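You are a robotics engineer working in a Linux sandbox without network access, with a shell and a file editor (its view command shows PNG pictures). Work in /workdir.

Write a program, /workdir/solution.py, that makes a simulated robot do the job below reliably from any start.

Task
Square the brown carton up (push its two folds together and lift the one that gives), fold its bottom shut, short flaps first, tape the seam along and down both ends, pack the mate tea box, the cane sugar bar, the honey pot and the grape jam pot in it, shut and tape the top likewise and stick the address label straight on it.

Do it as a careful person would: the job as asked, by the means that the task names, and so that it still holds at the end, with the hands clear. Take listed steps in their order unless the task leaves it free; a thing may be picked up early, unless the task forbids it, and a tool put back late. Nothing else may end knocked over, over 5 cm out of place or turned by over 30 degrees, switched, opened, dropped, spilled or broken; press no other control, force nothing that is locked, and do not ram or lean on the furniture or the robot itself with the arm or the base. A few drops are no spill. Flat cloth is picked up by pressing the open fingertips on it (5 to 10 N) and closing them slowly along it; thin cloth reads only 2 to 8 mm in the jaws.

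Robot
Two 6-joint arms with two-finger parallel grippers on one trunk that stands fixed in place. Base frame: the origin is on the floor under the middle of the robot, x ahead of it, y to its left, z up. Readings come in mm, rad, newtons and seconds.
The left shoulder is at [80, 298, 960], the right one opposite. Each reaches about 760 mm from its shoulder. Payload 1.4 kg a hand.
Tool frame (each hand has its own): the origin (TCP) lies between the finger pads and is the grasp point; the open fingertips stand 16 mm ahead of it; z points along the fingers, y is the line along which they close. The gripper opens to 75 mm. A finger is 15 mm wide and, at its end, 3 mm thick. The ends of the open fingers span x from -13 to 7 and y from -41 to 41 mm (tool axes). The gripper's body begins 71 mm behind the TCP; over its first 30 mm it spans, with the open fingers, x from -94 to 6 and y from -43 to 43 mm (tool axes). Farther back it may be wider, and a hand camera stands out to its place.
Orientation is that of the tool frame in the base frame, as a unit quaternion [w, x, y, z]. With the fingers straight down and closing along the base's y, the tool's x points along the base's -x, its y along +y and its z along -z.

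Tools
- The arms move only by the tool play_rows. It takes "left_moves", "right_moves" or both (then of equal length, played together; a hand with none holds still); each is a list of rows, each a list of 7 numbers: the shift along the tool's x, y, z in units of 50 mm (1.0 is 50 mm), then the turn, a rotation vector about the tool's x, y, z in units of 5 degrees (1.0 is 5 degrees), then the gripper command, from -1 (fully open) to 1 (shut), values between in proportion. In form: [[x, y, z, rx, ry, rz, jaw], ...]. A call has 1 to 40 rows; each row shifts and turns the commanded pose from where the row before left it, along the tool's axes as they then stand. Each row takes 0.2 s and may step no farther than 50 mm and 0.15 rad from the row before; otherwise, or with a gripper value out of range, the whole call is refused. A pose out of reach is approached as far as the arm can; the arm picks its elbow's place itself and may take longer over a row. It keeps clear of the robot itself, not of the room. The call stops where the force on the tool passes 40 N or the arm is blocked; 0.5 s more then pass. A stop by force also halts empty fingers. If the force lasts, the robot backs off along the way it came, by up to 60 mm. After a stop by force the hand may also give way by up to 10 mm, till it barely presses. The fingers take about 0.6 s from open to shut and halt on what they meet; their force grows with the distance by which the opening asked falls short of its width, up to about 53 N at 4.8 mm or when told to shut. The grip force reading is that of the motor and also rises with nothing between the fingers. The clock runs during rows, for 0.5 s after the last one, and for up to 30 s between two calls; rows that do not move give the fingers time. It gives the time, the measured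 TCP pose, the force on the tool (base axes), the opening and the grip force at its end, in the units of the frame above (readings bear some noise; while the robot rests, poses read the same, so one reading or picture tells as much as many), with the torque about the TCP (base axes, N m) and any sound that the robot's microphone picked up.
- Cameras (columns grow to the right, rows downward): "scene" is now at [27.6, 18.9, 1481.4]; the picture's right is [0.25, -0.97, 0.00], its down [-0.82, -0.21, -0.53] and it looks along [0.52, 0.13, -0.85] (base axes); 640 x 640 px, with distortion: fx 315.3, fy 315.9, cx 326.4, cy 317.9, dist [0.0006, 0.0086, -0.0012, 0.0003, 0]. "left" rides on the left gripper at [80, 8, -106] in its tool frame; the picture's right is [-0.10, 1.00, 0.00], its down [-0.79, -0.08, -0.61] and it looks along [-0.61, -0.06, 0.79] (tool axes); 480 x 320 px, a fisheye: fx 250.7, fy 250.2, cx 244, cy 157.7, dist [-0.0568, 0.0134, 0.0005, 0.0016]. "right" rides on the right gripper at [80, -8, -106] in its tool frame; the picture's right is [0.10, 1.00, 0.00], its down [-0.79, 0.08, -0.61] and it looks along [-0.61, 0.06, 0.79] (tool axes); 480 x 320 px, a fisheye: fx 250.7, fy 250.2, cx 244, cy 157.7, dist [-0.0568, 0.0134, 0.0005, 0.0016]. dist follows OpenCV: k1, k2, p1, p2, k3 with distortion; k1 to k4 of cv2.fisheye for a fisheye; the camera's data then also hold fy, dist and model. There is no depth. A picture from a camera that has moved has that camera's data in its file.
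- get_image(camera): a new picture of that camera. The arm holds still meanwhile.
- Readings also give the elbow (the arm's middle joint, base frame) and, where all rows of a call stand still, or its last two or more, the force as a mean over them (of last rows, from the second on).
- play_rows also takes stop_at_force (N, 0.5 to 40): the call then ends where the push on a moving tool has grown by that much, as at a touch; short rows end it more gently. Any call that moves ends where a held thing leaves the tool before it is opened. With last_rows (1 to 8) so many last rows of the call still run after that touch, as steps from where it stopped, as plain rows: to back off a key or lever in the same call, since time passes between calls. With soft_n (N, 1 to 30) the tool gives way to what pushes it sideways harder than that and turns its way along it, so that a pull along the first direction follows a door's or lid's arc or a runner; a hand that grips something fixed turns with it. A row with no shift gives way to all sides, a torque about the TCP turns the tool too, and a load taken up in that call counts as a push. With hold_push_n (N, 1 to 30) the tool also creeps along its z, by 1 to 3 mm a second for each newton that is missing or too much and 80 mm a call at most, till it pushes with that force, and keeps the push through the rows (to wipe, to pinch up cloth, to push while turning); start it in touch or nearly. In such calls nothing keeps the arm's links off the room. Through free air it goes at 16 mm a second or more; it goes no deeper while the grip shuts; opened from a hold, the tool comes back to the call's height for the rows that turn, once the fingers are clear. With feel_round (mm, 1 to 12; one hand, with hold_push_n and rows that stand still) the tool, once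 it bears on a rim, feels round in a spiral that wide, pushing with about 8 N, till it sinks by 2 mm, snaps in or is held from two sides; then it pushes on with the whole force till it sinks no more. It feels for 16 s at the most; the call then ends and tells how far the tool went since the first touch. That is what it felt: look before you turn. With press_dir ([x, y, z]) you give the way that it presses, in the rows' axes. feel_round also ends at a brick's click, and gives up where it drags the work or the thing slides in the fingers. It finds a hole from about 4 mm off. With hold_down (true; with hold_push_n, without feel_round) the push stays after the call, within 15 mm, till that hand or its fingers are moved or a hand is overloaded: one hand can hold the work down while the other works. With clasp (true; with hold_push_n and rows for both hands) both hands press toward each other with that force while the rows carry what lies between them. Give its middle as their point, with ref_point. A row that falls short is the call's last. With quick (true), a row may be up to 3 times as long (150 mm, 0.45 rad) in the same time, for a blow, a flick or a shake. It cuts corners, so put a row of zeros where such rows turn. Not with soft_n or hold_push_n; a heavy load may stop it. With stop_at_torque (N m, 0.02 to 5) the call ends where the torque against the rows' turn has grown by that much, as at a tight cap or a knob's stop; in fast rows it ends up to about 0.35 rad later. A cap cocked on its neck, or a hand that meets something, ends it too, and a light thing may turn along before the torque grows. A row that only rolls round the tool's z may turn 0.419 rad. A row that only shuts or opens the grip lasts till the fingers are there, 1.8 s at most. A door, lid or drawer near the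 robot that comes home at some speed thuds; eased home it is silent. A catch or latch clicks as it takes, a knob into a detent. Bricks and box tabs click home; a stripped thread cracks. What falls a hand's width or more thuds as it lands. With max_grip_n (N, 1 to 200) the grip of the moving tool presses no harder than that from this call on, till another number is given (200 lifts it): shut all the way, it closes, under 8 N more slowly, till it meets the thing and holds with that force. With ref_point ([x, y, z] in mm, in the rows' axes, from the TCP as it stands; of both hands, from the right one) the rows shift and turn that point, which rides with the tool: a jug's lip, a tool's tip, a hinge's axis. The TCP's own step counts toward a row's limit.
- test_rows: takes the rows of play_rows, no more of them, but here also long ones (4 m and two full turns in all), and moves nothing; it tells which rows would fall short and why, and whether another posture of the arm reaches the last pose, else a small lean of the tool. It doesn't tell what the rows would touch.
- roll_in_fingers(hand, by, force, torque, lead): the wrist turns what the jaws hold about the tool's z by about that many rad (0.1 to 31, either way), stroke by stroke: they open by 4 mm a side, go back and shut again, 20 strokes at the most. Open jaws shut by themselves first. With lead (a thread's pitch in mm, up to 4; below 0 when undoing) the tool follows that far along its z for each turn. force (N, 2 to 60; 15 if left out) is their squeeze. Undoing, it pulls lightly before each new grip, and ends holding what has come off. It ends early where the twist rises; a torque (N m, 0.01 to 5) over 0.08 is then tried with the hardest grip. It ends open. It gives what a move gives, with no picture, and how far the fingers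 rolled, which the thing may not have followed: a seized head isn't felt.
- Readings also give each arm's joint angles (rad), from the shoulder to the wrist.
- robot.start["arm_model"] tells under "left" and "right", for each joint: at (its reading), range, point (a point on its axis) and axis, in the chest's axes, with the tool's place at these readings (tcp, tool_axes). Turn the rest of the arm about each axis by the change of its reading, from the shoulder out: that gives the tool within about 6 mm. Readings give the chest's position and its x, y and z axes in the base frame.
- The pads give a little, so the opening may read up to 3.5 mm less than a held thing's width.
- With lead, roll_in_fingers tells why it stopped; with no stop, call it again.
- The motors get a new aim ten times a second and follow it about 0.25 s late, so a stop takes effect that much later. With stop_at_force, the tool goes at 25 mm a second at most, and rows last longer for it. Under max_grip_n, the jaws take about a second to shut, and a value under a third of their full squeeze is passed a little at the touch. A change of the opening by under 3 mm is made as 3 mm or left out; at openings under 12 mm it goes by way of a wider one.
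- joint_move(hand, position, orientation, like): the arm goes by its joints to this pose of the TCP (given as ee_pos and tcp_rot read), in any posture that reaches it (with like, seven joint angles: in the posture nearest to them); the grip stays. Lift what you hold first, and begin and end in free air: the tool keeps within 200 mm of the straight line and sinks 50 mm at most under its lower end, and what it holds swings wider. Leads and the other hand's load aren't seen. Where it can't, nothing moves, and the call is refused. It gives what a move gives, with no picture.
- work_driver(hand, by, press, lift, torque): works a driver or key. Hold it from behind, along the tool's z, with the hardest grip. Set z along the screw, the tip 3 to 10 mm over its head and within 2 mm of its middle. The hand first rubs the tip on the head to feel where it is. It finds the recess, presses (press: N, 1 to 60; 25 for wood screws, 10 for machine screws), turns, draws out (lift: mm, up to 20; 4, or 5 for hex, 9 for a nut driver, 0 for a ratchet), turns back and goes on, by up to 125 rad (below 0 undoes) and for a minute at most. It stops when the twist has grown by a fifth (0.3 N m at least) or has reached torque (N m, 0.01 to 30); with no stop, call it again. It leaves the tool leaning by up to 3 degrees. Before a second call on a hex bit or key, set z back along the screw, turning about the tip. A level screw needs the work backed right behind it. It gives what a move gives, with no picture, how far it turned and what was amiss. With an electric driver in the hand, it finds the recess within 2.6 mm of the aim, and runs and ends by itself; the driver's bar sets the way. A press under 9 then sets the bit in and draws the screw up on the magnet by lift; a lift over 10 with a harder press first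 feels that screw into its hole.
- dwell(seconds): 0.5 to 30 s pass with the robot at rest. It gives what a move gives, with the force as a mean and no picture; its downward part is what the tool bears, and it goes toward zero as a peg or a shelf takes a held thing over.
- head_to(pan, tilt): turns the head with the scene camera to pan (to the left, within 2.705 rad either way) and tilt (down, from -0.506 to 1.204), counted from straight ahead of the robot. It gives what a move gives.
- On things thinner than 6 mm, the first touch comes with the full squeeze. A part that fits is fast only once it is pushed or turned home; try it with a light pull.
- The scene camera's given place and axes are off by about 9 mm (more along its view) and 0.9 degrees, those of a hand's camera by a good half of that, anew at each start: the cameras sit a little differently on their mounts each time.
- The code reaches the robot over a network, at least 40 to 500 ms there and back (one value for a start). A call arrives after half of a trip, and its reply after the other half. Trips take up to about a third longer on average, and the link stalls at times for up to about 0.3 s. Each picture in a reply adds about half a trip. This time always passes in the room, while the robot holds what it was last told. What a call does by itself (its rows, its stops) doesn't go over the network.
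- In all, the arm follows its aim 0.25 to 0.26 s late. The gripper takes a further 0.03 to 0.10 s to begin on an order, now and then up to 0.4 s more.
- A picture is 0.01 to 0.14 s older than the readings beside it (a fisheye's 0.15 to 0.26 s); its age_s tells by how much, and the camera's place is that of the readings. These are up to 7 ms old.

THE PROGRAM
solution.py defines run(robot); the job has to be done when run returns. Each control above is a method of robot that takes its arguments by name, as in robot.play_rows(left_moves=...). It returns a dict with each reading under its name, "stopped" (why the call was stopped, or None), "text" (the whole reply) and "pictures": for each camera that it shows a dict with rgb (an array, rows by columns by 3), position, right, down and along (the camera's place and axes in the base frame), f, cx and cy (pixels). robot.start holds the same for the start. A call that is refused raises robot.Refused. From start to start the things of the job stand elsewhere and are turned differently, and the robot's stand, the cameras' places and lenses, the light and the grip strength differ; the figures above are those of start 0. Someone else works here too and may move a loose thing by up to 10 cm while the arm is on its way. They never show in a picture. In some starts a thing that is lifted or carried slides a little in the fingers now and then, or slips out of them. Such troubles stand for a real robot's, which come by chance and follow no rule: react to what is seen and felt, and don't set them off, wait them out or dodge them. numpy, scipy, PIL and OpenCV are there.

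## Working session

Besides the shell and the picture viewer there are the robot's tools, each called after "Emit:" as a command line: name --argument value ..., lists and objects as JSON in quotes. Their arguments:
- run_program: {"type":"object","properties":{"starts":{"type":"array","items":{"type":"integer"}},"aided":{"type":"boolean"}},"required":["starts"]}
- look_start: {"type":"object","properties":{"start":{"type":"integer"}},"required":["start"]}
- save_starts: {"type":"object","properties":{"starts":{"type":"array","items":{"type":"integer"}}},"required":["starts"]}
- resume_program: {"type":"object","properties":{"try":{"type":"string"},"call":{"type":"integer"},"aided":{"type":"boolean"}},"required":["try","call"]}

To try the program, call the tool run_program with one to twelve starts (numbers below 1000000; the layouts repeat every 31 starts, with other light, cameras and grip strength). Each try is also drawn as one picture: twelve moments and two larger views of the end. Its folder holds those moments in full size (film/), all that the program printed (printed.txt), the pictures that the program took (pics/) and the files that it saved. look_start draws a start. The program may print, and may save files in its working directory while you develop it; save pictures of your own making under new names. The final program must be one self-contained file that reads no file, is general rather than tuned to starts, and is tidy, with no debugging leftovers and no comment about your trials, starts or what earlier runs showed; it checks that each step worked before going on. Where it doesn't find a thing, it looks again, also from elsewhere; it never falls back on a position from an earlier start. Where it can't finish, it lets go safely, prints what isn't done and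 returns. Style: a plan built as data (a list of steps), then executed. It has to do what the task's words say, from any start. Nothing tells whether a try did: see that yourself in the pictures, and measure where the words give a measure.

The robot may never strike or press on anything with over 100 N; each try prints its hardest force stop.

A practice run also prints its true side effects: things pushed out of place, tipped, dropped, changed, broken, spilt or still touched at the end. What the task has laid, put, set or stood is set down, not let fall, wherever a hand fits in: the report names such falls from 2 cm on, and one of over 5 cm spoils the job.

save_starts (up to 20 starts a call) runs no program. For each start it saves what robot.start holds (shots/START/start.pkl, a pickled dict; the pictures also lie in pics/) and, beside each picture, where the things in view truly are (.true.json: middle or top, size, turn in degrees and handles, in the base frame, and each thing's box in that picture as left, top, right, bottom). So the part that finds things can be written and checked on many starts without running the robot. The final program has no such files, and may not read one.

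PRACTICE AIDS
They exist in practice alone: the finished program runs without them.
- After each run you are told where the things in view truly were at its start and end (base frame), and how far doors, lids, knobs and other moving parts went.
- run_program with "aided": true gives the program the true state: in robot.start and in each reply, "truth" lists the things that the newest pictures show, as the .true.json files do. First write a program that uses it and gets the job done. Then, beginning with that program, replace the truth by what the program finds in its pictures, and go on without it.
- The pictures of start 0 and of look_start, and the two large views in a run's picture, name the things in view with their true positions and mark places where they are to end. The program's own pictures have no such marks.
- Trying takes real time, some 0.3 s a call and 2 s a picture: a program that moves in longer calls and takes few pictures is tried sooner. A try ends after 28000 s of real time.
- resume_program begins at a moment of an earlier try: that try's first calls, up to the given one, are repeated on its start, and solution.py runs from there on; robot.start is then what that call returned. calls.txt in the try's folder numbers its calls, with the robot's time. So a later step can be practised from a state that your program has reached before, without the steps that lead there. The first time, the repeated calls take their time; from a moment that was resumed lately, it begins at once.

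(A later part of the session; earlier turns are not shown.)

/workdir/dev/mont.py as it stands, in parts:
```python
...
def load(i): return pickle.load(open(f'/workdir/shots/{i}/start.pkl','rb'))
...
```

View /workdir/v/m0.png

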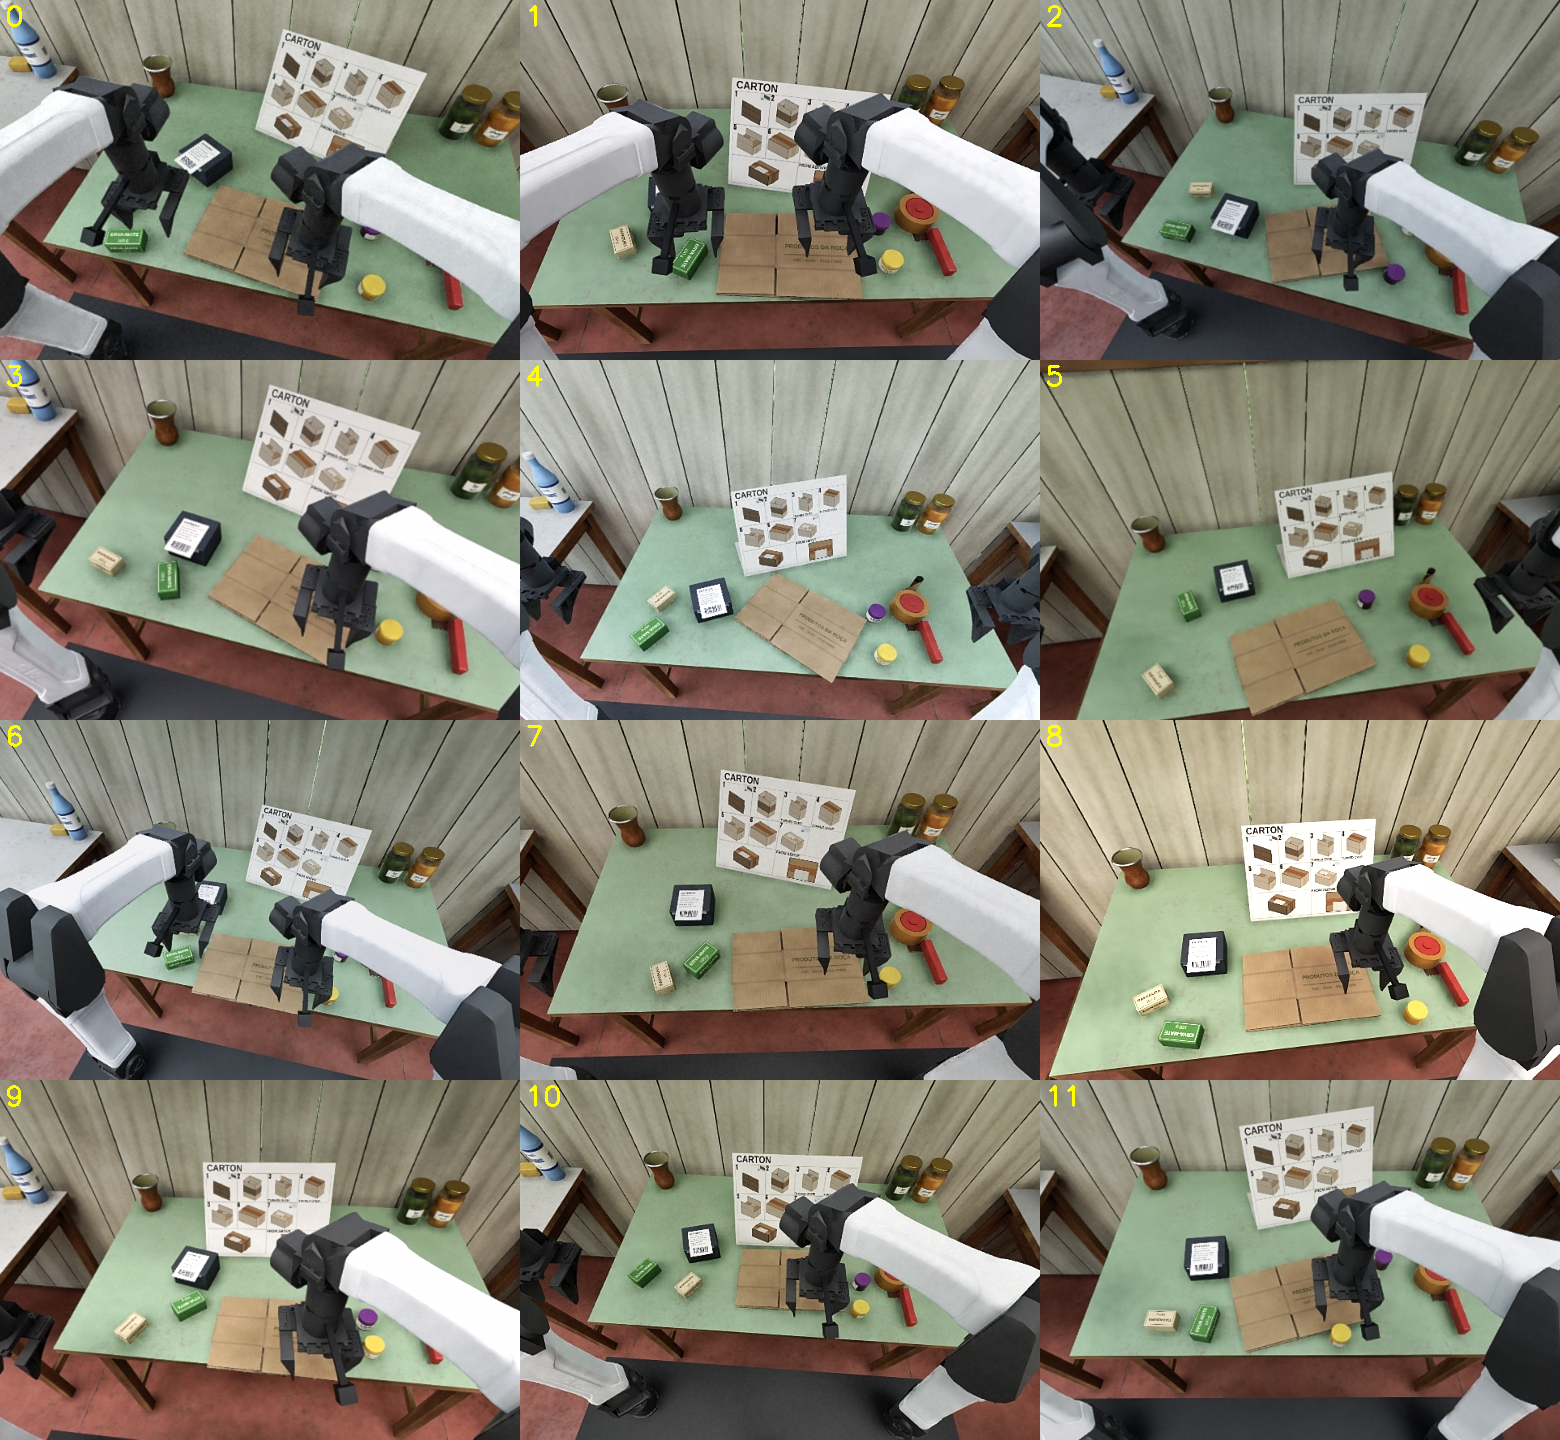

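View /workdir/v/sheet.png

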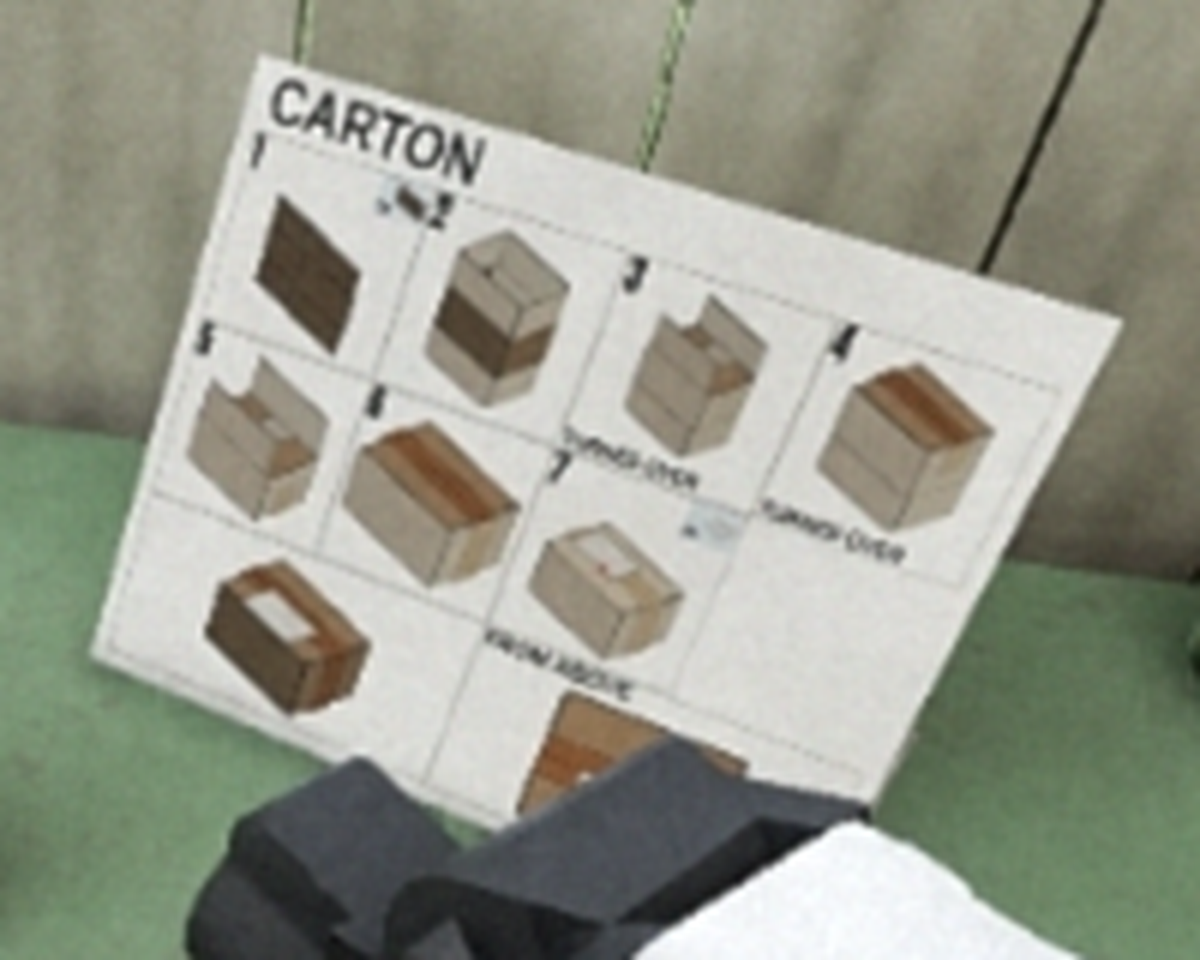

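```bash
cd /workdir; cat > dev/tr.py <<'EOF'
import json,pickle,numpy as np
def truth(i):
    T={}
    for c in ['scene','left','right']:
        for t in json.load(open(f'/workdir/shots/{i}/pics/000_{c}.true.json'))['things']:
            T.setdefault(t['name'],t)
    return T
if __name__=='__main__':
    names=set()
    for i in range(31):
        T=truth(i); names|=set(T)
    print(names)
    for n in sorted(names):
        print(n)
        k=0
        for i in range(31):
            T=truth(i)
            if n in T:
                t={a:b for a,b in T[n].items() if a not in('name','box')}
                if 'flap' in n or 'wall' in n:
                    k+=1
                    if k>2: continue
                    print('  ',i,t)
                else:
                    print('  ',i,t.get('centre',t.get('top')),t['size'],t['yaw'],t.get('foot_top_z'),t.get('handles',''))
EOF
python3 dev/tr.py
```

```text
{'brown carton front bottom flap', 'brown carton right wall', 'cane sugar bar', 'mate tea box', 'brown carton back top flap', 'red tape gun', 'brown carton right bottom flap', 'label feeder', 'brown carton', 'address label', 'brown carton left bottom flap', 'brown carton front top flap', 'brown carton right top flap', 'honey pot', 'grape jam pot', 'brown carton inside', 'brown carton left wall', 'brown carton left top flap', 'brown carton back bottom flap', 'brown carton back wall'}
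address label
   0 [633.0, 322.0, 815.0] [76.0, 114.0, 0.0] -121.0 [814.0, 816.0] 
   1 [577.0, 238.0, 815.0] [76.0, 114.0, 0.0] -81.0 [814.0, 816.0] 
   2 [400.0, 320.0, 815.0] [76.0, 114.0, 0.0] -93.0 [814.0, 816.0] 
   3 [520.0, 316.0, 815.0] [76.0, 114.0, 0.0] -97.0 [814.0, 816.0] 
   4 [486.0, 195.0, 815.0] [76.0, 114.0, 0.0] -68.0 [814.0, 816.0] 
   5 [689.0, 104.0, 815.0] [76.0, 114.0, 0.0] -81.0 [814.0, 816.0] 
   6 [695.0, 328.0, 815.0] [76.0, 114.0, 0.0] -89.0 [814.0, 816.0] 
   7 [602.0, 209.0, 815.0] [76.0, 114.0, 0.0] -89.0 [814.0, 816.0] 
   8 [565.0, 160.0, 815.0] [76.0, 114.0, 0.0] -90.0 [814.0, 816.0] 
   9 [693.0, 267.0, 815.0] [76.0, 114.0, 0.0] -103.0 [814.0, 816.0] 
   10 [599.0, 282.0, 815.0] [76.0, 114.0, 0.0] -73.0 [814.0, 816.0] 
   11 [570.0, 227.0, 815.0] [76.0, 114.0, 0.0] -84.0 [814.0, 816.0] 
   12 [597.0, 337.0, 815.0] [76.0, 114.0, 0.0] -115.0 [814.0, 816.0] 
   13 [405.0, 239.0, 815.0] [76.0, 114.0, 0.0] -112.0 [814.0, 816.0] 
   14 [632.0, 295.0, 815.0] [76.0, 114.0, 0.0] -94.0 [814.0, 816.0] 
   15 [443.0, 328.0, 815.0] [76.0, 114.0, 0.0] -121.0 [814.0, 816.0] 
   16 [664.0, 235.0, 815.0] [76.0, 114.0, 0.0] -56.0 [814.0, 816.0] 
   17 [688.0, 361.0, 815.0] [76.0, 114.0, 0.0] -68.0 [814.0, 816.0] 
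   18 [633.0, 309.0, 815.0] [76.0, 114.0, 0.0] -58.0 [814.0, 816.0] 
   19 [639.0, 320.0, 815.0] [76.0, 114.0, 0.0] -99.0 [814.0, 816.0] 
   20 [678.0, 271.0, 815.0] [76.0, 114.0, 0.0] -78.0 [814.0, 816.0] 
   21 [558.0, 197.0, 815.0] [76.0, 114.0, 0.0] -83.0 [814.0, 816.0] 
   22 [636.0, 203.0, 815.0] [76.0, 114.0, 0.0] -92.0 [814.0, 816.0] 
   23 [565.0, 360.0, 815.0] [76.0, 114.0, 0.0] -90.0 [814.0, 816.0] 
   24 [701.0, 140.0, 815.0] [76.0, 114.0, 0.0] -121.0 [814.0, 816.0] 
   25 [609.0, 285.0, 815.0] [76.0, 114.0, 0.0] -61.0 [814.0, 816.0] 
   26 [507.0, 432.0, 815.0] [76.0, 114.0, 0.0] -106.0 [814.0, 816.0] 
   27 [694.0, 184.0, 815.0] [76.0, 114.0, 0.0] -109.0 [814.0, 816.0] 
   28 [717.0, 323.0, 815.0] [76.0, 114.0, 0.0] -57.0 [814.0, 816.0] 
   29 [582.0, 163.0, 815.0] [76.0, 114.0, 0.0] -114.0 [814.0, 816.0] 
   30 [635.0, 175.0, 815.0] [76.0, 114.0, 0.0] -110.0 [814.0, 816.0] 
brown carton
   2 [409.0, 89.0, 742.0] [220.0, 101.0, 4.0] -66.0 [740.0, 743.0] 
   5 [423.0, -1.0, 742.0] [220.0, 101.0, 4.0] -76.0 [740.0, 743.0] 
   7 [423.0, -26.0, 742.0] [220.0, 101.0, 4.0] -88.0 [740.0, 743.0] 
   8 [480.0, -55.0, 742.0] [220.0, 101.0, 4.0] -90.0 [740.0, 743.0] 
   9 [511.0, 56.0, 742.0] [220.0, 101.0, 4.0] -91.0 [740.0, 743.0] 
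   10 [517.0, 30.0, 742.0] [220.0, 101.0, 4.0] -89.0 [740.0, 743.0] 
   11 [456.0, 29.0, 742.0] [220.0, 101.0, 4.0] -74.0 [740.0, 743.0] 
   12 [478.0, 43.0, 742.0] [220.0, 101.0, 4.0] -70.0 [740.0, 743.0] 
   13 [398.0, -43.0, 742.0] [220.0, 101.0, 4.0] 5.0 [740.0, 743.0] 
   14 [474.0, 108.0, 742.0] [220.0, 101.0, 4.0] -77.0 [740.0, 743.0] 
   17 [502.0, 126.0, 742.0] [220.0, 101.0, 4.0] -73.0 [740.0, 743.0] 
   20 [526.0, 58.0, 742.0] [220.0, 101.0, 4.0] -92.0 [740.0, 743.0] 
   21 [431.0, -28.0, 742.0] [220.0, 101.0, 4.0] -80.0 [740.0, 743.0] 
   26 [407.0, 189.0, 742.0] [220.0, 101.0, 4.0] -92.0 [740.0, 743.0] 
   27 [482.0, -40.0, 742.0] [220.0, 101.0, 4.0] -90.0 [740.0, 743.0] 
   28 [508.0, 72.0, 742.0] [220.0, 101.0, 4.0] -81.0 [740.0, 743.0] 
   29 [440.0, -39.0, 742.0] [220.0, 101.0, 4.0] -89.0 [740.0, 743.0] 
   30 [410.0, -14.0, 742.0] [220.0, 101.0, 4.0] -84.0 [740.0, 743.0] 
brown carton back bottom flap
   0 {'centre': [352.0, 20.0, 751.0], 'handles': [[318.0, -11.0, 751.0]], 'moves': 'turns', 'axis': [-0.14, -0.99, 0.0], 'pivot': [390.0, 15.0, 751.0], 'now': 0.0, 'shut_open': [90.0, 0.0]}
   1 {'centre': [340.0, -156.0, 751.0], 'handles': [[309.0, -190.0, 751.0]], 'moves': 'turns', 'axis': [-0.06, -1.0, 0.0], 'pivot': [379.0, -159.0, 751.0], 'now': 0.0, 'shut_open': [90.0, 0.0]}
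brown carton back top flap
   0 {'centre': [528.0, -4.0, 751.0], 'handles': [[558.0, -8.0, 751.0]], 'moves': 'turns', 'axis': [0.14, 0.99, 0.0], 'pivot': [490.0, 2.0, 751.0], 'now': 0.0, 'shut_open': [90.0, 0.0]}
   1 {'centre': [518.0, -167.0, 751.0], 'handles': [[548.0, -169.0, 751.0]], 'moves': 'turns', 'axis': [0.06, 1.0, 0.0], 'pivot': [480.0, -165.0, 751.0], 'now': 0.0, 'shut_open': [90.0, 0.0]}
brown carton back wall
   0 {'centre': [440.0, 8.0, 751.0], 'moves': 'turns', 'axis': [-0.99, 0.14, 0.0], 'pivot': [425.0, -101.0, 749.0], 'now': 178.0, 'shut_open': [90.0, 0.0]}
   1 {'centre': [429.0, -162.0, 751.0], 'moves': 'turns', 'axis': [-1.0, 0.06, 0.0], 'pivot': [423.0, -271.0, 749.0], 'now': 178.0, 'shut_open': [90.0, 0.0]}
brown carton front bottom flap
   0 {'centre': [373.0, 169.0, 742.0], 'handles': [[348.0, 208.0, 742.0]], 'moves': 'turns', 'axis': [0.14, 0.99, 0.0], 'pivot': [410.0, 164.0, 742.0], 'now': 0.0, 'shut_open': [90.0, 0.0]}
   1 {'centre': [349.0, -7.0, 742.0], 'handles': [[322.0, 31.0, 742.0]], 'moves': 'turns', 'axis': [0.06, 1.0, 0.0], 'pivot': [387.0, -9.0, 742.0], 'now': 0.0, 'shut_open': [90.0, 0.0]}
brown carton front top flap
   0 {'centre': [549.0, 145.0, 742.0], 'handles': [[578.0, 141.0, 742.0]], 'moves': 'turns', 'axis': [-0.14, -0.99, 0.0], 'pivot': [511.0, 150.0, 742.0], 'now': 0.0, 'shut_open': [90.0, 0.0]}
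   1 {'centre': [527.0, -17.0, 742.0], 'handles': [[556.0, -19.0, 742.0]], 'moves': 'turns', 'axis': [-0.06, -1.0, 0.0], 'pivot': [488.0, -15.0, 742.0], 'now': 0.0, 'shut_open': [90.0, 0.0]}
brown carton inside
   0 [416.0, 163.0, 818.0] [208.0, 138.0] -98.0 None 
   1 [393.0, -9.0, 818.0] [208.0, 138.0] -93.0 None 
   2 [368.0, 71.0, 818.0] [208.0, 138.0] -66.0 None 
   3 [445.0, 98.0, 818.0] [208.0, 138.0] -108.0 None 
   4 [480.0, -6.0, 818.0] [208.0, 138.0] -122.0 None 
   5 [380.0, -11.0, 818.0] [208.0, 138.0] -76.0 None 
   6 [408.0, 165.0, 818.0] [208.0, 138.0] -91.0 None 
   7 [378.0, -28.0, 818.0] [208.0, 138.0] -88.0 None 
   8 [435.0, -55.0, 818.0] [208.0, 138.0] -90.0 None 
   9 [467.0, 57.0, 818.0] [208.0, 138.0] -91.0 None 
   10 [472.0, 30.0, 818.0] [208.0, 138.0] -89.0 None 
   11 [413.0, 17.0, 818.0] [208.0, 138.0] -74.0 None 
   12 [436.0, 28.0, 818.0] [208.0, 138.0] -70.0 None 
   13 [401.0, -87.0, 818.0] [208.0, 138.0] 5.0 None 
   14 [431.0, 97.0, 818.0] [208.0, 138.0] -77.0 None 
   15 [400.0, 82.0, 818.0] [208.0, 138.0] -89.0 None 
   16 [456.0, 31.0, 818.0] [208.0, 138.0] -84.0 None 
   17 [460.0, 113.0, 818.0] [208.0, 138.0] -73.0 None 
   18 [412.0, 178.0, 818.0] [208.0, 138.0] -99.0 None 
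   19 [442.0, 126.0, 818.0] [208.0, 138.0] -99.0 None 
   20 [482.0, 60.0, 818.0] [208.0, 138.0] -92.0 None 
   21 [387.0, -36.0, 818.0] [208.0, 138.0] -80.0 None 
   22 [494.0, -1.0, 818.0] [208.0, 138.0] -119.0 None 
   23 [435.0, 145.0, 818.0] [208.0, 138.0] -90.0 None 
   24 [444.0, -3.0, 818.0] [208.0, 138.0] -94.0 None 
   25 [468.0, 55.0, 818.0] [208.0, 138.0] -108.0 None 
   26 [363.0, 191.0, 818.0] [208.0, 138.0] -92.0 None 
   27 [437.0, -40.0, 818.0] [208.0, 138.0] -90.0 None 
   28 [464.0, 65.0, 818.0] [208.0, 138.0] -81.0 None 
   29 [396.0, -40.0, 818.0] [208.0, 138.0] -89.0 None 
   30 [366.0, -19.0, 818.0] [208.0, 138.0] -84.0 None 
brown carton left bottom flap
   0 {'centre': [381.0, 203.0, 748.0], 'handles': [[348.0, 183.0, 749.0]], 'moves': 'turns', 'axis': [-0.14, -0.99, 0.03], 'pivot': [419.0, 198.0, 748.0], 'now': 0.0, 'shut_open': [90.0, 0.0]}
   1 {'centre': [355.0, 28.0, 748.0], 'handles': [[324.0, 6.0, 749.0]], 'moves': 'turns', 'axis': [-0.06, -1.0, 0.03], 'pivot': [393.0, 26.0, 748.0], 'now': 0.0, 'shut_open': [90.0, 0.0]}
brown carton left top flap
   0 {'centre': [550.0, 180.0, 748.0], 'handles': [[579.0, 176.0, 748.0]], 'moves': 'turns', 'axis': [0.14, 0.99, -0.03], 'pivot': [512.0, 185.0, 748.0], 'now': 0.0, 'shut_open': [90.0, 0.0]}
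   1 {'centre': [525.0, 18.0, 748.0], 'handles': [[554.0, 16.0, 748.0]], 'moves': 'turns', 'axis': [0.06, 1.0, -0.03], 'pivot': [487.0, 20.0, 748.0], 'now': 0.0, 'shut_open': [90.0, 0.0]}
brown carton left wall
   0 {'centre': [465.0, 192.0, 748.0], 'moves': 'turns', 'axis': [-0.99, 0.14, 0.0], 'pivot': [455.0, 117.0, 749.0], 'now': 2.0, 'shut_open': [90.0, 0.0]}
   1 {'centre': [440.0, 23.0, 748.0], 'moves': 'turns', 'axis': [-1.0, 0.06, 0.0], 'pivot': [436.0, -52.0, 749.0], 'now': 2.0, 'shut_open': [90.0, 0.0]}
brown carton right bottom flap
   3 {'centre': [350.0, -66.0, 744.0], 'handles': [[329.0, -34.0, 744.0]], 'moves': 'turns', 'axis': [0.3, 0.95, -0.03], 'pivot': [387.0, -77.0, 744.0], 'now': -0.0, 'shut_open': [90.0, 0.0]}
   4 {'centre': [348.0, -142.0, 744.0], 'handles': [[335.0, -105.0, 744.0]], 'moves': 'turns', 'axis': [0.53, 0.85, -0.03], 'pivot': [380.0, -162.0, 744.0], 'now': -0.0, 'shut_open': [90.0, 0.0]}
brown carton right top flap
   4 {'centre': [492.0, -231.0, 744.0], 'handles': [[517.0, -247.0, 744.0]], 'moves': 'turns', 'axis': [-0.53, -0.85, 0.03], 'pivot': [459.0, -211.0, 744.0], 'now': -0.0, 'shut_open': [90.0, 0.0]}
brown carton right wall
   4 {'centre': [420.0, -187.0, 744.0], 'moves': 'turns', 'axis': [-0.85, 0.53, 0.0], 'pivot': [459.0, -123.0, 743.0], 'now': 2.0, 'shut_open': [90.0, 0.0]}
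   5 {'centre': [468.0, -180.0, 744.0], 'moves': 'turns', 'axis': [-0.97, -0.24, 0.0], 'pivot': [450.0, -107.0, 743.0], 'now': 2.0, 'shut_open': [90.0, 0.0]}
cane sugar bar
   0 [457.0, 488.0, 758.0] [80.0, 48.0, 36.0] -33.0 [740.0, 776.0] 
   1 [467.0, 360.0, 758.0] [80.0, 48.0, 36.0] -156.0 [740.0, 776.0] 
   2 [512.0, 492.0, 758.0] [80.0, 48.0, 36.0] -74.0 [740.0, 776.0] 
   3 [422.0, 521.0, 758.0] [80.0, 48.0, 36.0] -105.0 [740.0, 776.0] 
   4 [518.0, 379.0, 758.0] [80.0, 48.0, 36.0] 147.0 [740.0, 776.0] 
   5 [397.0, 318.0, 758.0] [80.0, 48.0, 36.0] 39.0 [740.0, 776.0] 
   6 [571.0, 371.0, 758.0] [80.0, 48.0, 36.0] -83.0 [740.0, 776.0] 
   7 [389.0, 272.0, 758.0] [80.0, 48.0, 36.0] 21.0 [740.0, 776.0] 
   8 [467.0, 302.0, 758.0] [80.0, 48.0, 36.0] -64.0 [740.0, 776.0] 
   9 [481.0, 406.0, 758.0] [80.0, 48.0, 36.0] -27.0 [740.0, 776.0] 
   10 [453.0, 306.0, 758.0] [80.0, 48.0, 36.0] -35.0 [740.0, 776.0] 
   11 [394.0, 334.0, 758.0] [80.0, 48.0, 36.0] 88.0 [740.0, 776.0] 
   12 [479.0, 526.0, 758.0] [80.0, 48.0, 36.0] 66.0 [740.0, 776.0] 
   13 [446.0, 395.0, 758.0] [80.0, 48.0, 36.0] 134.0 [740.0, 776.0] 
   14 [533.0, 362.0, 758.0] [80.0, 48.0, 36.0] -68.0 [740.0, 776.0] 
   15 [499.0, 481.0, 758.0] [80.0, 48.0, 36.0] -160.0 [740.0, 776.0] 
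   16 [452.0, 404.0, 758.0] [80.0, 48.0, 36.0] -55.0 [740.0, 776.0] 
   17 [500.0, 505.0, 758.0] [80.0, 48.0, 36.0] 80.0 [740.0, 776.0] 
   18 [474.0, 560.0, 758.0] [80.0, 48.0, 36.0] -158.0 [740.0, 776.0] 
   19 [407.0, 460.0, 758.0] [80.0, 48.0, 36.0] 91.0 [740.0, 776.0] 
   20 [530.0, 343.0, 758.0] [80.0, 48.0, 36.0] 60.0 [740.0, 776.0] 
   21 [397.0, 202.0, 758.0] [80.0, 48.0, 36.0] -101.0 [740.0, 776.0] 
   22 [526.0, 342.0, 758.0] [80.0, 48.0, 36.0] -47.0 [740.0, 776.0] 
   23 [351.0, 476.0, 758.0] [80.0, 48.0, 36.0] 169.0 [740.0, 776.0] 
   24 [409.0, 386.0, 758.0] [80.0, 48.0, 36.0] -103.0 [740.0, 776.0] 
   25 [495.0, 354.0, 758.0] [80.0, 48.0, 36.0] -69.0 [740.0, 776.0] 
   26 [365.0, 518.0, 758.0] [80.0, 48.0, 36.0] 149.0 [740.0, 776.0] 
   27 [538.0, 209.0, 758.0] [80.0, 48.0, 36.0] -37.0 [740.0, 776.0] 
   28 [517.0, 464.0, 758.0] [80.0, 48.0, 36.0] -107.0 [740.0, 776.0] 
   29 [392.0, 185.0, 758.0] [80.0, 48.0, 36.0] -96.0 [740.0, 776.0] 
   30 [448.0, 342.0, 758.0] [80.0, 48.0, 36.0] 18.0 [740.0, 776.0] 
grape jam pot
   0 [531.0, -196.0, 763.0] [52.0, 52.0, 46.0] -28.0 [740.0, 786.0] 
   1 [509.0, -345.0, 763.0] [52.0, 52.0, 46.0] 87.0 [740.0, 786.0] 
   2 [368.0, -206.0, 763.0] [52.0, 52.0, 46.0] 76.0 [740.0, 786.0] 
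   3 [624.0, -195.0, 763.0] [52.0, 52.0, 46.0] -119.0 [740.0, 786.0] 
   4 [509.0, -342.0, 763.0] [52.0, 52.0, 46.0] -100.0 [740.0, 786.0] 
   5 [581.0, -316.0, 763.0] [52.0, 52.0, 46.0] 133.0 [740.0, 786.0] 
   6 [570.0, -195.0, 763.0] [52.0, 52.0, 46.0] 174.0 [740.0, 786.0] 
   7 [580.0, -350.0, 763.0] [52.0, 52.0, 46.0] -22.0 [740.0, 786.0] 
   8 [521.0, -390.0, 763.0] [52.0, 52.0, 46.0] 67.0 [740.0, 786.0] 
   9 [574.0, -274.0, 763.0] [52.0, 52.0, 46.0] -95.0 [740.0, 786.0] 
   10 [507.0, -296.0, 763.0] [52.0, 52.0, 46.0] 139.0 [740.0, 786.0] 
   11 [602.0, -310.0, 763.0] [52.0, 52.0, 46.0] 54.0 [740.0, 786.0] 
   12 [556.0, -245.0, 763.0] [52.0, 52.0, 46.0] -135.0 [740.0, 786.0] 
   13 [498.0, -239.0, 763.0] [52.0, 52.0, 46.0] 57.0 [740.0, 786.0] 
   14 [691.0, -245.0, 763.0] [52.0, 52.0, 46.0] 94.0 [740.0, 786.0] 
   15 [554.0, -226.0, 763.0] [52.0, 52.0, 46.0] -26.0 [740.0, 786.0] 
   16 [435.0, -295.0, 763.0] [52.0, 52.0, 46.0] -150.0 [740.0, 786.0] 
   17 [546.0, -199.0, 763.0] [52.0, 52.0, 46.0] -103.0 [740.0, 786.0] 
   18 [629.0, -157.0, 763.0] [52.0, 52.0, 46.0] 8.0 [740.0, 786.0] 
   19 [618.0, -235.0, 763.0] [52.0, 52.0, 46.0] 128.0 [740.0, 786.0] 
   20 [529.0, -280.0, 763.0] [52.0, 52.0, 46.0] -64.0 [740.0, 786.0] 
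   21 [554.0, -342.0, 763.0] [52.0, 52.0, 46.0] -118.0 [740.0, 786.0] 
   22 [526.0, -347.0, 763.0] [52.0, 52.0, 46.0] -152.0 [740.0, 786.0] 
   23 [536.0, -184.0, 763.0] [52.0, 52.0, 46.0] 47.0 [740.0, 786.0] 
   24 [541.0, -376.0, 763.0] [52.0, 52.0, 46.0] -87.0 [740.0, 786.0] 
   25 [442.0, -260.0, 763.0] [52.0, 52.0, 46.0] -101.0 [740.0, 786.0] 
   26 [541.0, -106.0, 763.0] [52.0, 52.0, 46.0] 164.0 [740.0, 786.0] 
   27 [582.0, -345.0, 763.0] [52.0, 52.0, 46.0] 60.0 [740.0, 786.0] 
   28 [736.0, -232.0, 763.0] [52.0, 52.0, 46.0] -34.0 [740.0, 786.0] 
   29 [503.0, -375.0, 763.0] [52.0, 52.0, 46.0] 156.0 [740.0, 786.0] 
   30 [516.0, -313.0, 763.0] [52.0, 52.0, 46.0] 157.0 [740.0, 786.0] 
honey pot
   0 [359.0, -201.0, 763.0] [52.0, 52.0, 46.0] 124.0 [740.0, 786.0] 
   1 [390.0, -347.0, 763.0] [52.0, 52.0, 46.0] -122.0 [740.0, 786.0] 
   2 [553.0, -250.0, 763.0] [52.0, 52.0, 46.0] -73.0 [740.0, 786.0] 
   3 [410.0, -232.0, 763.0] [52.0, 52.0, 46.0] 86.0 [740.0, 786.0] 
   4 [365.0, -343.0, 763.0] [52.0, 52.0, 46.0] -125.0 [740.0, 786.0] 
   5 [362.0, -393.0, 763.0] [52.0, 52.0, 46.0] 47.0 [740.0, 786.0] 
   6 [400.0, -154.0, 763.0] [52.0, 52.0, 46.0] 12.0 [740.0, 786.0] 
   7 [370.0, -348.0, 763.0] [52.0, 52.0, 46.0] 24.0 [740.0, 786.0] 
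   8 [345.0, -399.0, 763.0] [52.0, 52.0, 46.0] 40.0 [740.0, 786.0] 
   9 [482.0, -279.0, 763.0] [52.0, 52.0, 46.0] -140.0 [740.0, 786.0] 
   10 [399.0, -278.0, 763.0] [52.0, 52.0, 46.0] -11.0 [740.0, 786.0] 
   11 [345.0, -154.0, 763.0] [52.0, 52.0, 46.0] -44.0 [740.0, 786.0] 
   12 [354.0, -210.0, 763.0] [52.0, 52.0, 46.0] 169.0 [740.0, 786.0] 
   13 [386.0, -247.0, 763.0] [52.0, 52.0, 46.0] 178.0 [740.0, 786.0] 
   14 [482.0, -218.0, 763.0] [52.0, 52.0, 46.0] 106.0 [740.0, 786.0] 
   15 [415.0, -235.0, 763.0] [52.0, 52.0, 46.0] 115.0 [740.0, 786.0] 
   16 [343.0, -178.0, 763.0] [52.0, 52.0, 46.0] -179.0 [740.0, 786.0] 
   17 [414.0, -195.0, 763.0] [52.0, 52.0, 46.0] -102.0 [740.0, 786.0] 
   18 [388.0, -126.0, 763.0] [52.0, 52.0, 46.0] -10.0 [740.0, 786.0] 
   19 [376.0, -229.0, 763.0] [52.0, 52.0, 46.0] -61.0 [740.0, 786.0] 
   20 [431.0, -293.0, 763.0] [52.0, 52.0, 46.0] 105.0 [740.0, 786.0] 
   21 [364.0, -349.0, 763.0] [52.0, 52.0, 46.0] 75.0 [740.0, 786.0] 
   22 [386.0, -330.0, 763.0] [52.0, 52.0, 46.0] 79.0 [740.0, 786.0] 
   23 [327.0, -160.0, 763.0] [52.0, 52.0, 46.0] 48.0 [740.0, 786.0] 
   24 [399.0, -303.0, 763.0] [52.0, 52.0, 46.0] -81.0 [740.0, 786.0] 
   25 [640.0, -241.0, 763.0] [52.0, 52.0, 46.0] -164.0 [740.0, 786.0] 
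   26 [381.0, -161.0, 763.0] [52.0, 52.0, 46.0] -71.0 [740.0, 786.0] 
   27 [411.0, -331.0, 763.0] [52.0, 52.0, 46.0] -125.0 [740.0, 786.0] 
   28 [486.0, -248.0, 763.0] [52.0, 52.0, 46.0] -66.0 [740.0, 786.0] 
   29 [363.0, -362.0, 763.0] [52.0, 52.0, 46.0] -162.0 [740.0, 786.0] 
   30 [367.0, -341.0, 763.0] [52.0, 52.0, 46.0] -150.0 [740.0, 786.0] 
label feeder
   0 [655.0, 308.0, 777.0] [120.0, 118.0, 75.0] -121.0 [740.0, 815.0] 
   1 [602.0, 242.0, 777.0] [120.0, 118.0, 75.0] -81.0 [740.0, 815.0] 
   2 [426.0, 319.0, 777.0] [120.0, 118.0, 75.0] -93.0 [740.0, 815.0] 
   4 [511.0, 205.0, 777.0] [120.0, 118.0, 75.0] -68.0 [740.0, 815.0] 
   12 [621.0, 326.0, 777.0] [120.0, 118.0, 75.0] -115.0 [740.0, 815.0] 
   13 [430.0, 229.0, 777.0] [120.0, 118.0, 75.0] -112.0 [740.0, 815.0] 
   15 [466.0, 315.0, 777.0] [120.0, 118.0, 75.0] -121.0 [740.0, 815.0] 
   16 [686.0, 250.0, 777.0] [120.0, 118.0, 75.0] -56.0 [740.0, 815.0] 
   18 [655.0, 323.0, 777.0] [120.0, 118.0, 75.0] -58.0 [740.0, 815.0] 
   19 [665.0, 316.0, 777.0] [120.0, 118.0, 75.0] -99.0 [740.0, 815.0] 
   22 [662.0, 202.0, 777.0] [120.0, 118.0, 75.0] -92.0 [740.0, 815.0] 
   24 [724.0, 126.0, 777.0] [120.0, 118.0, 75.0] -121.0 [740.0, 815.0] 
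   25 [631.0, 298.0, 777.0] [120.0, 118.0, 75.0] -61.0 [740.0, 815.0] 
   26 [532.0, 425.0, 777.0] [120.0, 118.0, 75.0] -106.0 [740.0, 815.0] 
   30 [660.0, 166.0, 777.0] [120.0, 118.0, 75.0] -110.0 [740.0, 815.0] 
mate tea box
   0 [347.0, 433.0, 761.0] [95.0, 52.0, 42.0] -77.0 [740.0, 782.0] 
   1 [411.0, 175.0, 761.0] [95.0, 52.0, 42.0] 154.0 [740.0, 782.0] 
   2 [329.0, 490.0, 761.0] [95.0, 52.0, 42.0] -87.0 [740.0, 782.0] 
   3 [409.0, 335.0, 761.0] [95.0, 52.0, 42.0] -157.0 [740.0, 782.0] 
   4 [386.0, 377.0, 761.0] [95.0, 52.0, 42.0] 143.0 [740.0, 782.0] 
   5 [645.0, 262.0, 761.0] [95.0, 52.0, 42.0] -159.0 [740.0, 782.0] 
   6 [436.0, 352.0, 761.0] [95.0, 52.0, 42.0] -58.0 [740.0, 782.0] 
   7 [441.0, 168.0, 761.0] [95.0, 52.0, 42.0] -38.0 [740.0, 782.0] 
   8 [357.0, 211.0, 761.0] [95.0, 52.0, 42.0] 78.0 [740.0, 782.0] 
   9 [577.0, 256.0, 761.0] [95.0, 52.0, 42.0] 130.0 [740.0, 782.0] 
   10 [491.0, 473.0, 761.0] [95.0, 52.0, 42.0] 149.0 [740.0, 782.0] 
   11 [385.0, 213.0, 761.0] [95.0, 52.0, 42.0] -11.0 [740.0, 782.0] 
   12 [402.0, 288.0, 761.0] [95.0, 52.0, 42.0] 171.0 [740.0, 782.0] 
   13 [384.0, 538.0, 761.0] [95.0, 52.0, 42.0] 137.0 [740.0, 782.0] 
   14 [429.0, 305.0, 761.0] [95.0, 52.0, 42.0] -50.0 [740.0, 782.0] 
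   15 [330.0, 321.0, 761.0] [95.0, 52.0, 42.0] -104.0 [740.0, 782.0] 
   16 [393.0, 307.0, 761.0] [95.0, 52.0, 42.0] 4.0 [740.0, 782.0] 
   17 [474.0, 324.0, 761.0] [95.0, 52.0, 42.0] -43.0 [740.0, 782.0] 
   18 [368.0, 413.0, 761.0] [95.0, 52.0, 42.0] 55.0 [740.0, 782.0] 
   19 [466.0, 307.0, 761.0] [95.0, 52.0, 42.0] 4.0 [740.0, 782.0] 
   20 [516.0, 232.0, 761.0] [95.0, 52.0, 42.0] 150.0 [740.0, 782.0] 
   21 [493.0, 368.0, 761.0] [95.0, 52.0, 42.0] 69.0 [740.0, 782.0] 
   22 [398.0, 176.0, 761.0] [95.0, 52.0, 42.0] -141.0 [740.0, 782.0] 
   23 [447.0, 390.0, 761.0] [95.0, 52.0, 42.0] -9.0 [740.0, 782.0] 
   24 [502.0, 248.0, 761.0] [95.0, 52.0, 42.0] 69.0 [740.0, 782.0] 
   25 [458.0, 232.0, 761.0] [95.0, 52.0, 42.0] -126.0 [740.0, 782.0] 
   26 [392.0, 409.0, 761.0] [95.0, 52.0, 42.0] 4.0 [740.0, 782.0] 
   27 [420.0, 159.0, 761.0] [95.0, 52.0, 42.0] 110.0 [740.0, 782.0] 
   28 [526.0, 323.0, 761.0] [95.0, 52.0, 42.0] -28.0 [740.0, 782.0] 
   29 [546.0, 287.0, 761.0] [95.0, 52.0, 42.0] 21.0 [740.0, 782.0] 
   30 [444.0, 237.0, 761.0] [95.0, 52.0, 42.0] 59.0 [740.0, 782.0] 
red tape gun
   3 [504.0, -366.0, 769.0] [307.0, 125.0, 58.0] 2.0 [740.0, 798.0] [[411.0, -387.0, 769.0]]
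   4 [503.0, -466.0, 769.0] [307.0, 125.0, 58.0] 2.0 [740.0, 798.0] [[411.0, -487.0, 769.0]]
   5 [504.0, -516.0, 769.0] [307.0, 125.0, 58.0] 2.0 [740.0, 798.0] [[411.0, -537.0, 769.0]]
   6 [553.0, -316.0, 769.0] [307.0, 125.0, 58.0] 2.0 [740.0, 798.0] [[461.0, -337.0, 769.0]]
   7 [503.0, -466.0, 769.0] [307.0, 125.0, 58.0] 2.0 [740.0, 798.0] [[411.0, -487.0, 769.0]]
   8 [503.0, -516.0, 769.0] [307.0, 125.0, 58.0] 2.0 [740.0, 798.0] [[411.0, -537.0, 769.0]]
   11 [503.0, -466.0, 769.0] [307.0, 125.0, 58.0] 2.0 [740.0, 798.0] [[411.0, -487.0, 769.0]]
   14 [554.0, -366.0, 769.0] [307.0, 125.0, 58.0] 2.0 [740.0, 798.0] [[461.0, -387.0, 769.0]]
   15 [453.0, -366.0, 769.0] [307.0, 125.0, 58.0] 2.0 [740.0, 798.0] [[361.0, -387.0, 769.0]]
   16 [504.0, -416.0, 769.0] [307.0, 125.0, 58.0] 2.0 [740.0, 798.0] [[411.0, -437.0, 769.0]]
   17 [553.0, -316.0, 769.0] [307.0, 125.0, 58.0] 2.0 [740.0, 798.0] [[461.0, -337.0, 769.0]]
   19 [503.0, -366.0, 769.0] [307.0, 125.0, 58.0] 2.0 [740.0, 798.0] [[411.0, -387.0, 769.0]]
   21 [503.0, -466.0, 769.0] [307.0, 125.0, 58.0] 2.0 [740.0, 798.0] [[411.0, -487.0, 769.0]]
   22 [503.0, -466.0, 769.0] [307.0, 125.0, 58.0] 2.0 [740.0, 798.0] [[411.0, -487.0, 769.0]]
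   23 [503.0, -316.0, 769.0] [307.0, 125.0, 58.0] 2.0 [740.0, 798.0] [[411.0, -337.0, 769.0]]
   27 [553.0, -466.0, 769.0] [307.0, 125.0, 58.0] 2.0 [740.0, 798.0] [[461.0, -487.0, 769.0]]
   29 [503.0, -516.0, 769.0] [307.0, 125.0, 58.0] 2.0 [740.0, 798.0] [[411.0, -537.0, 769.0]]
```

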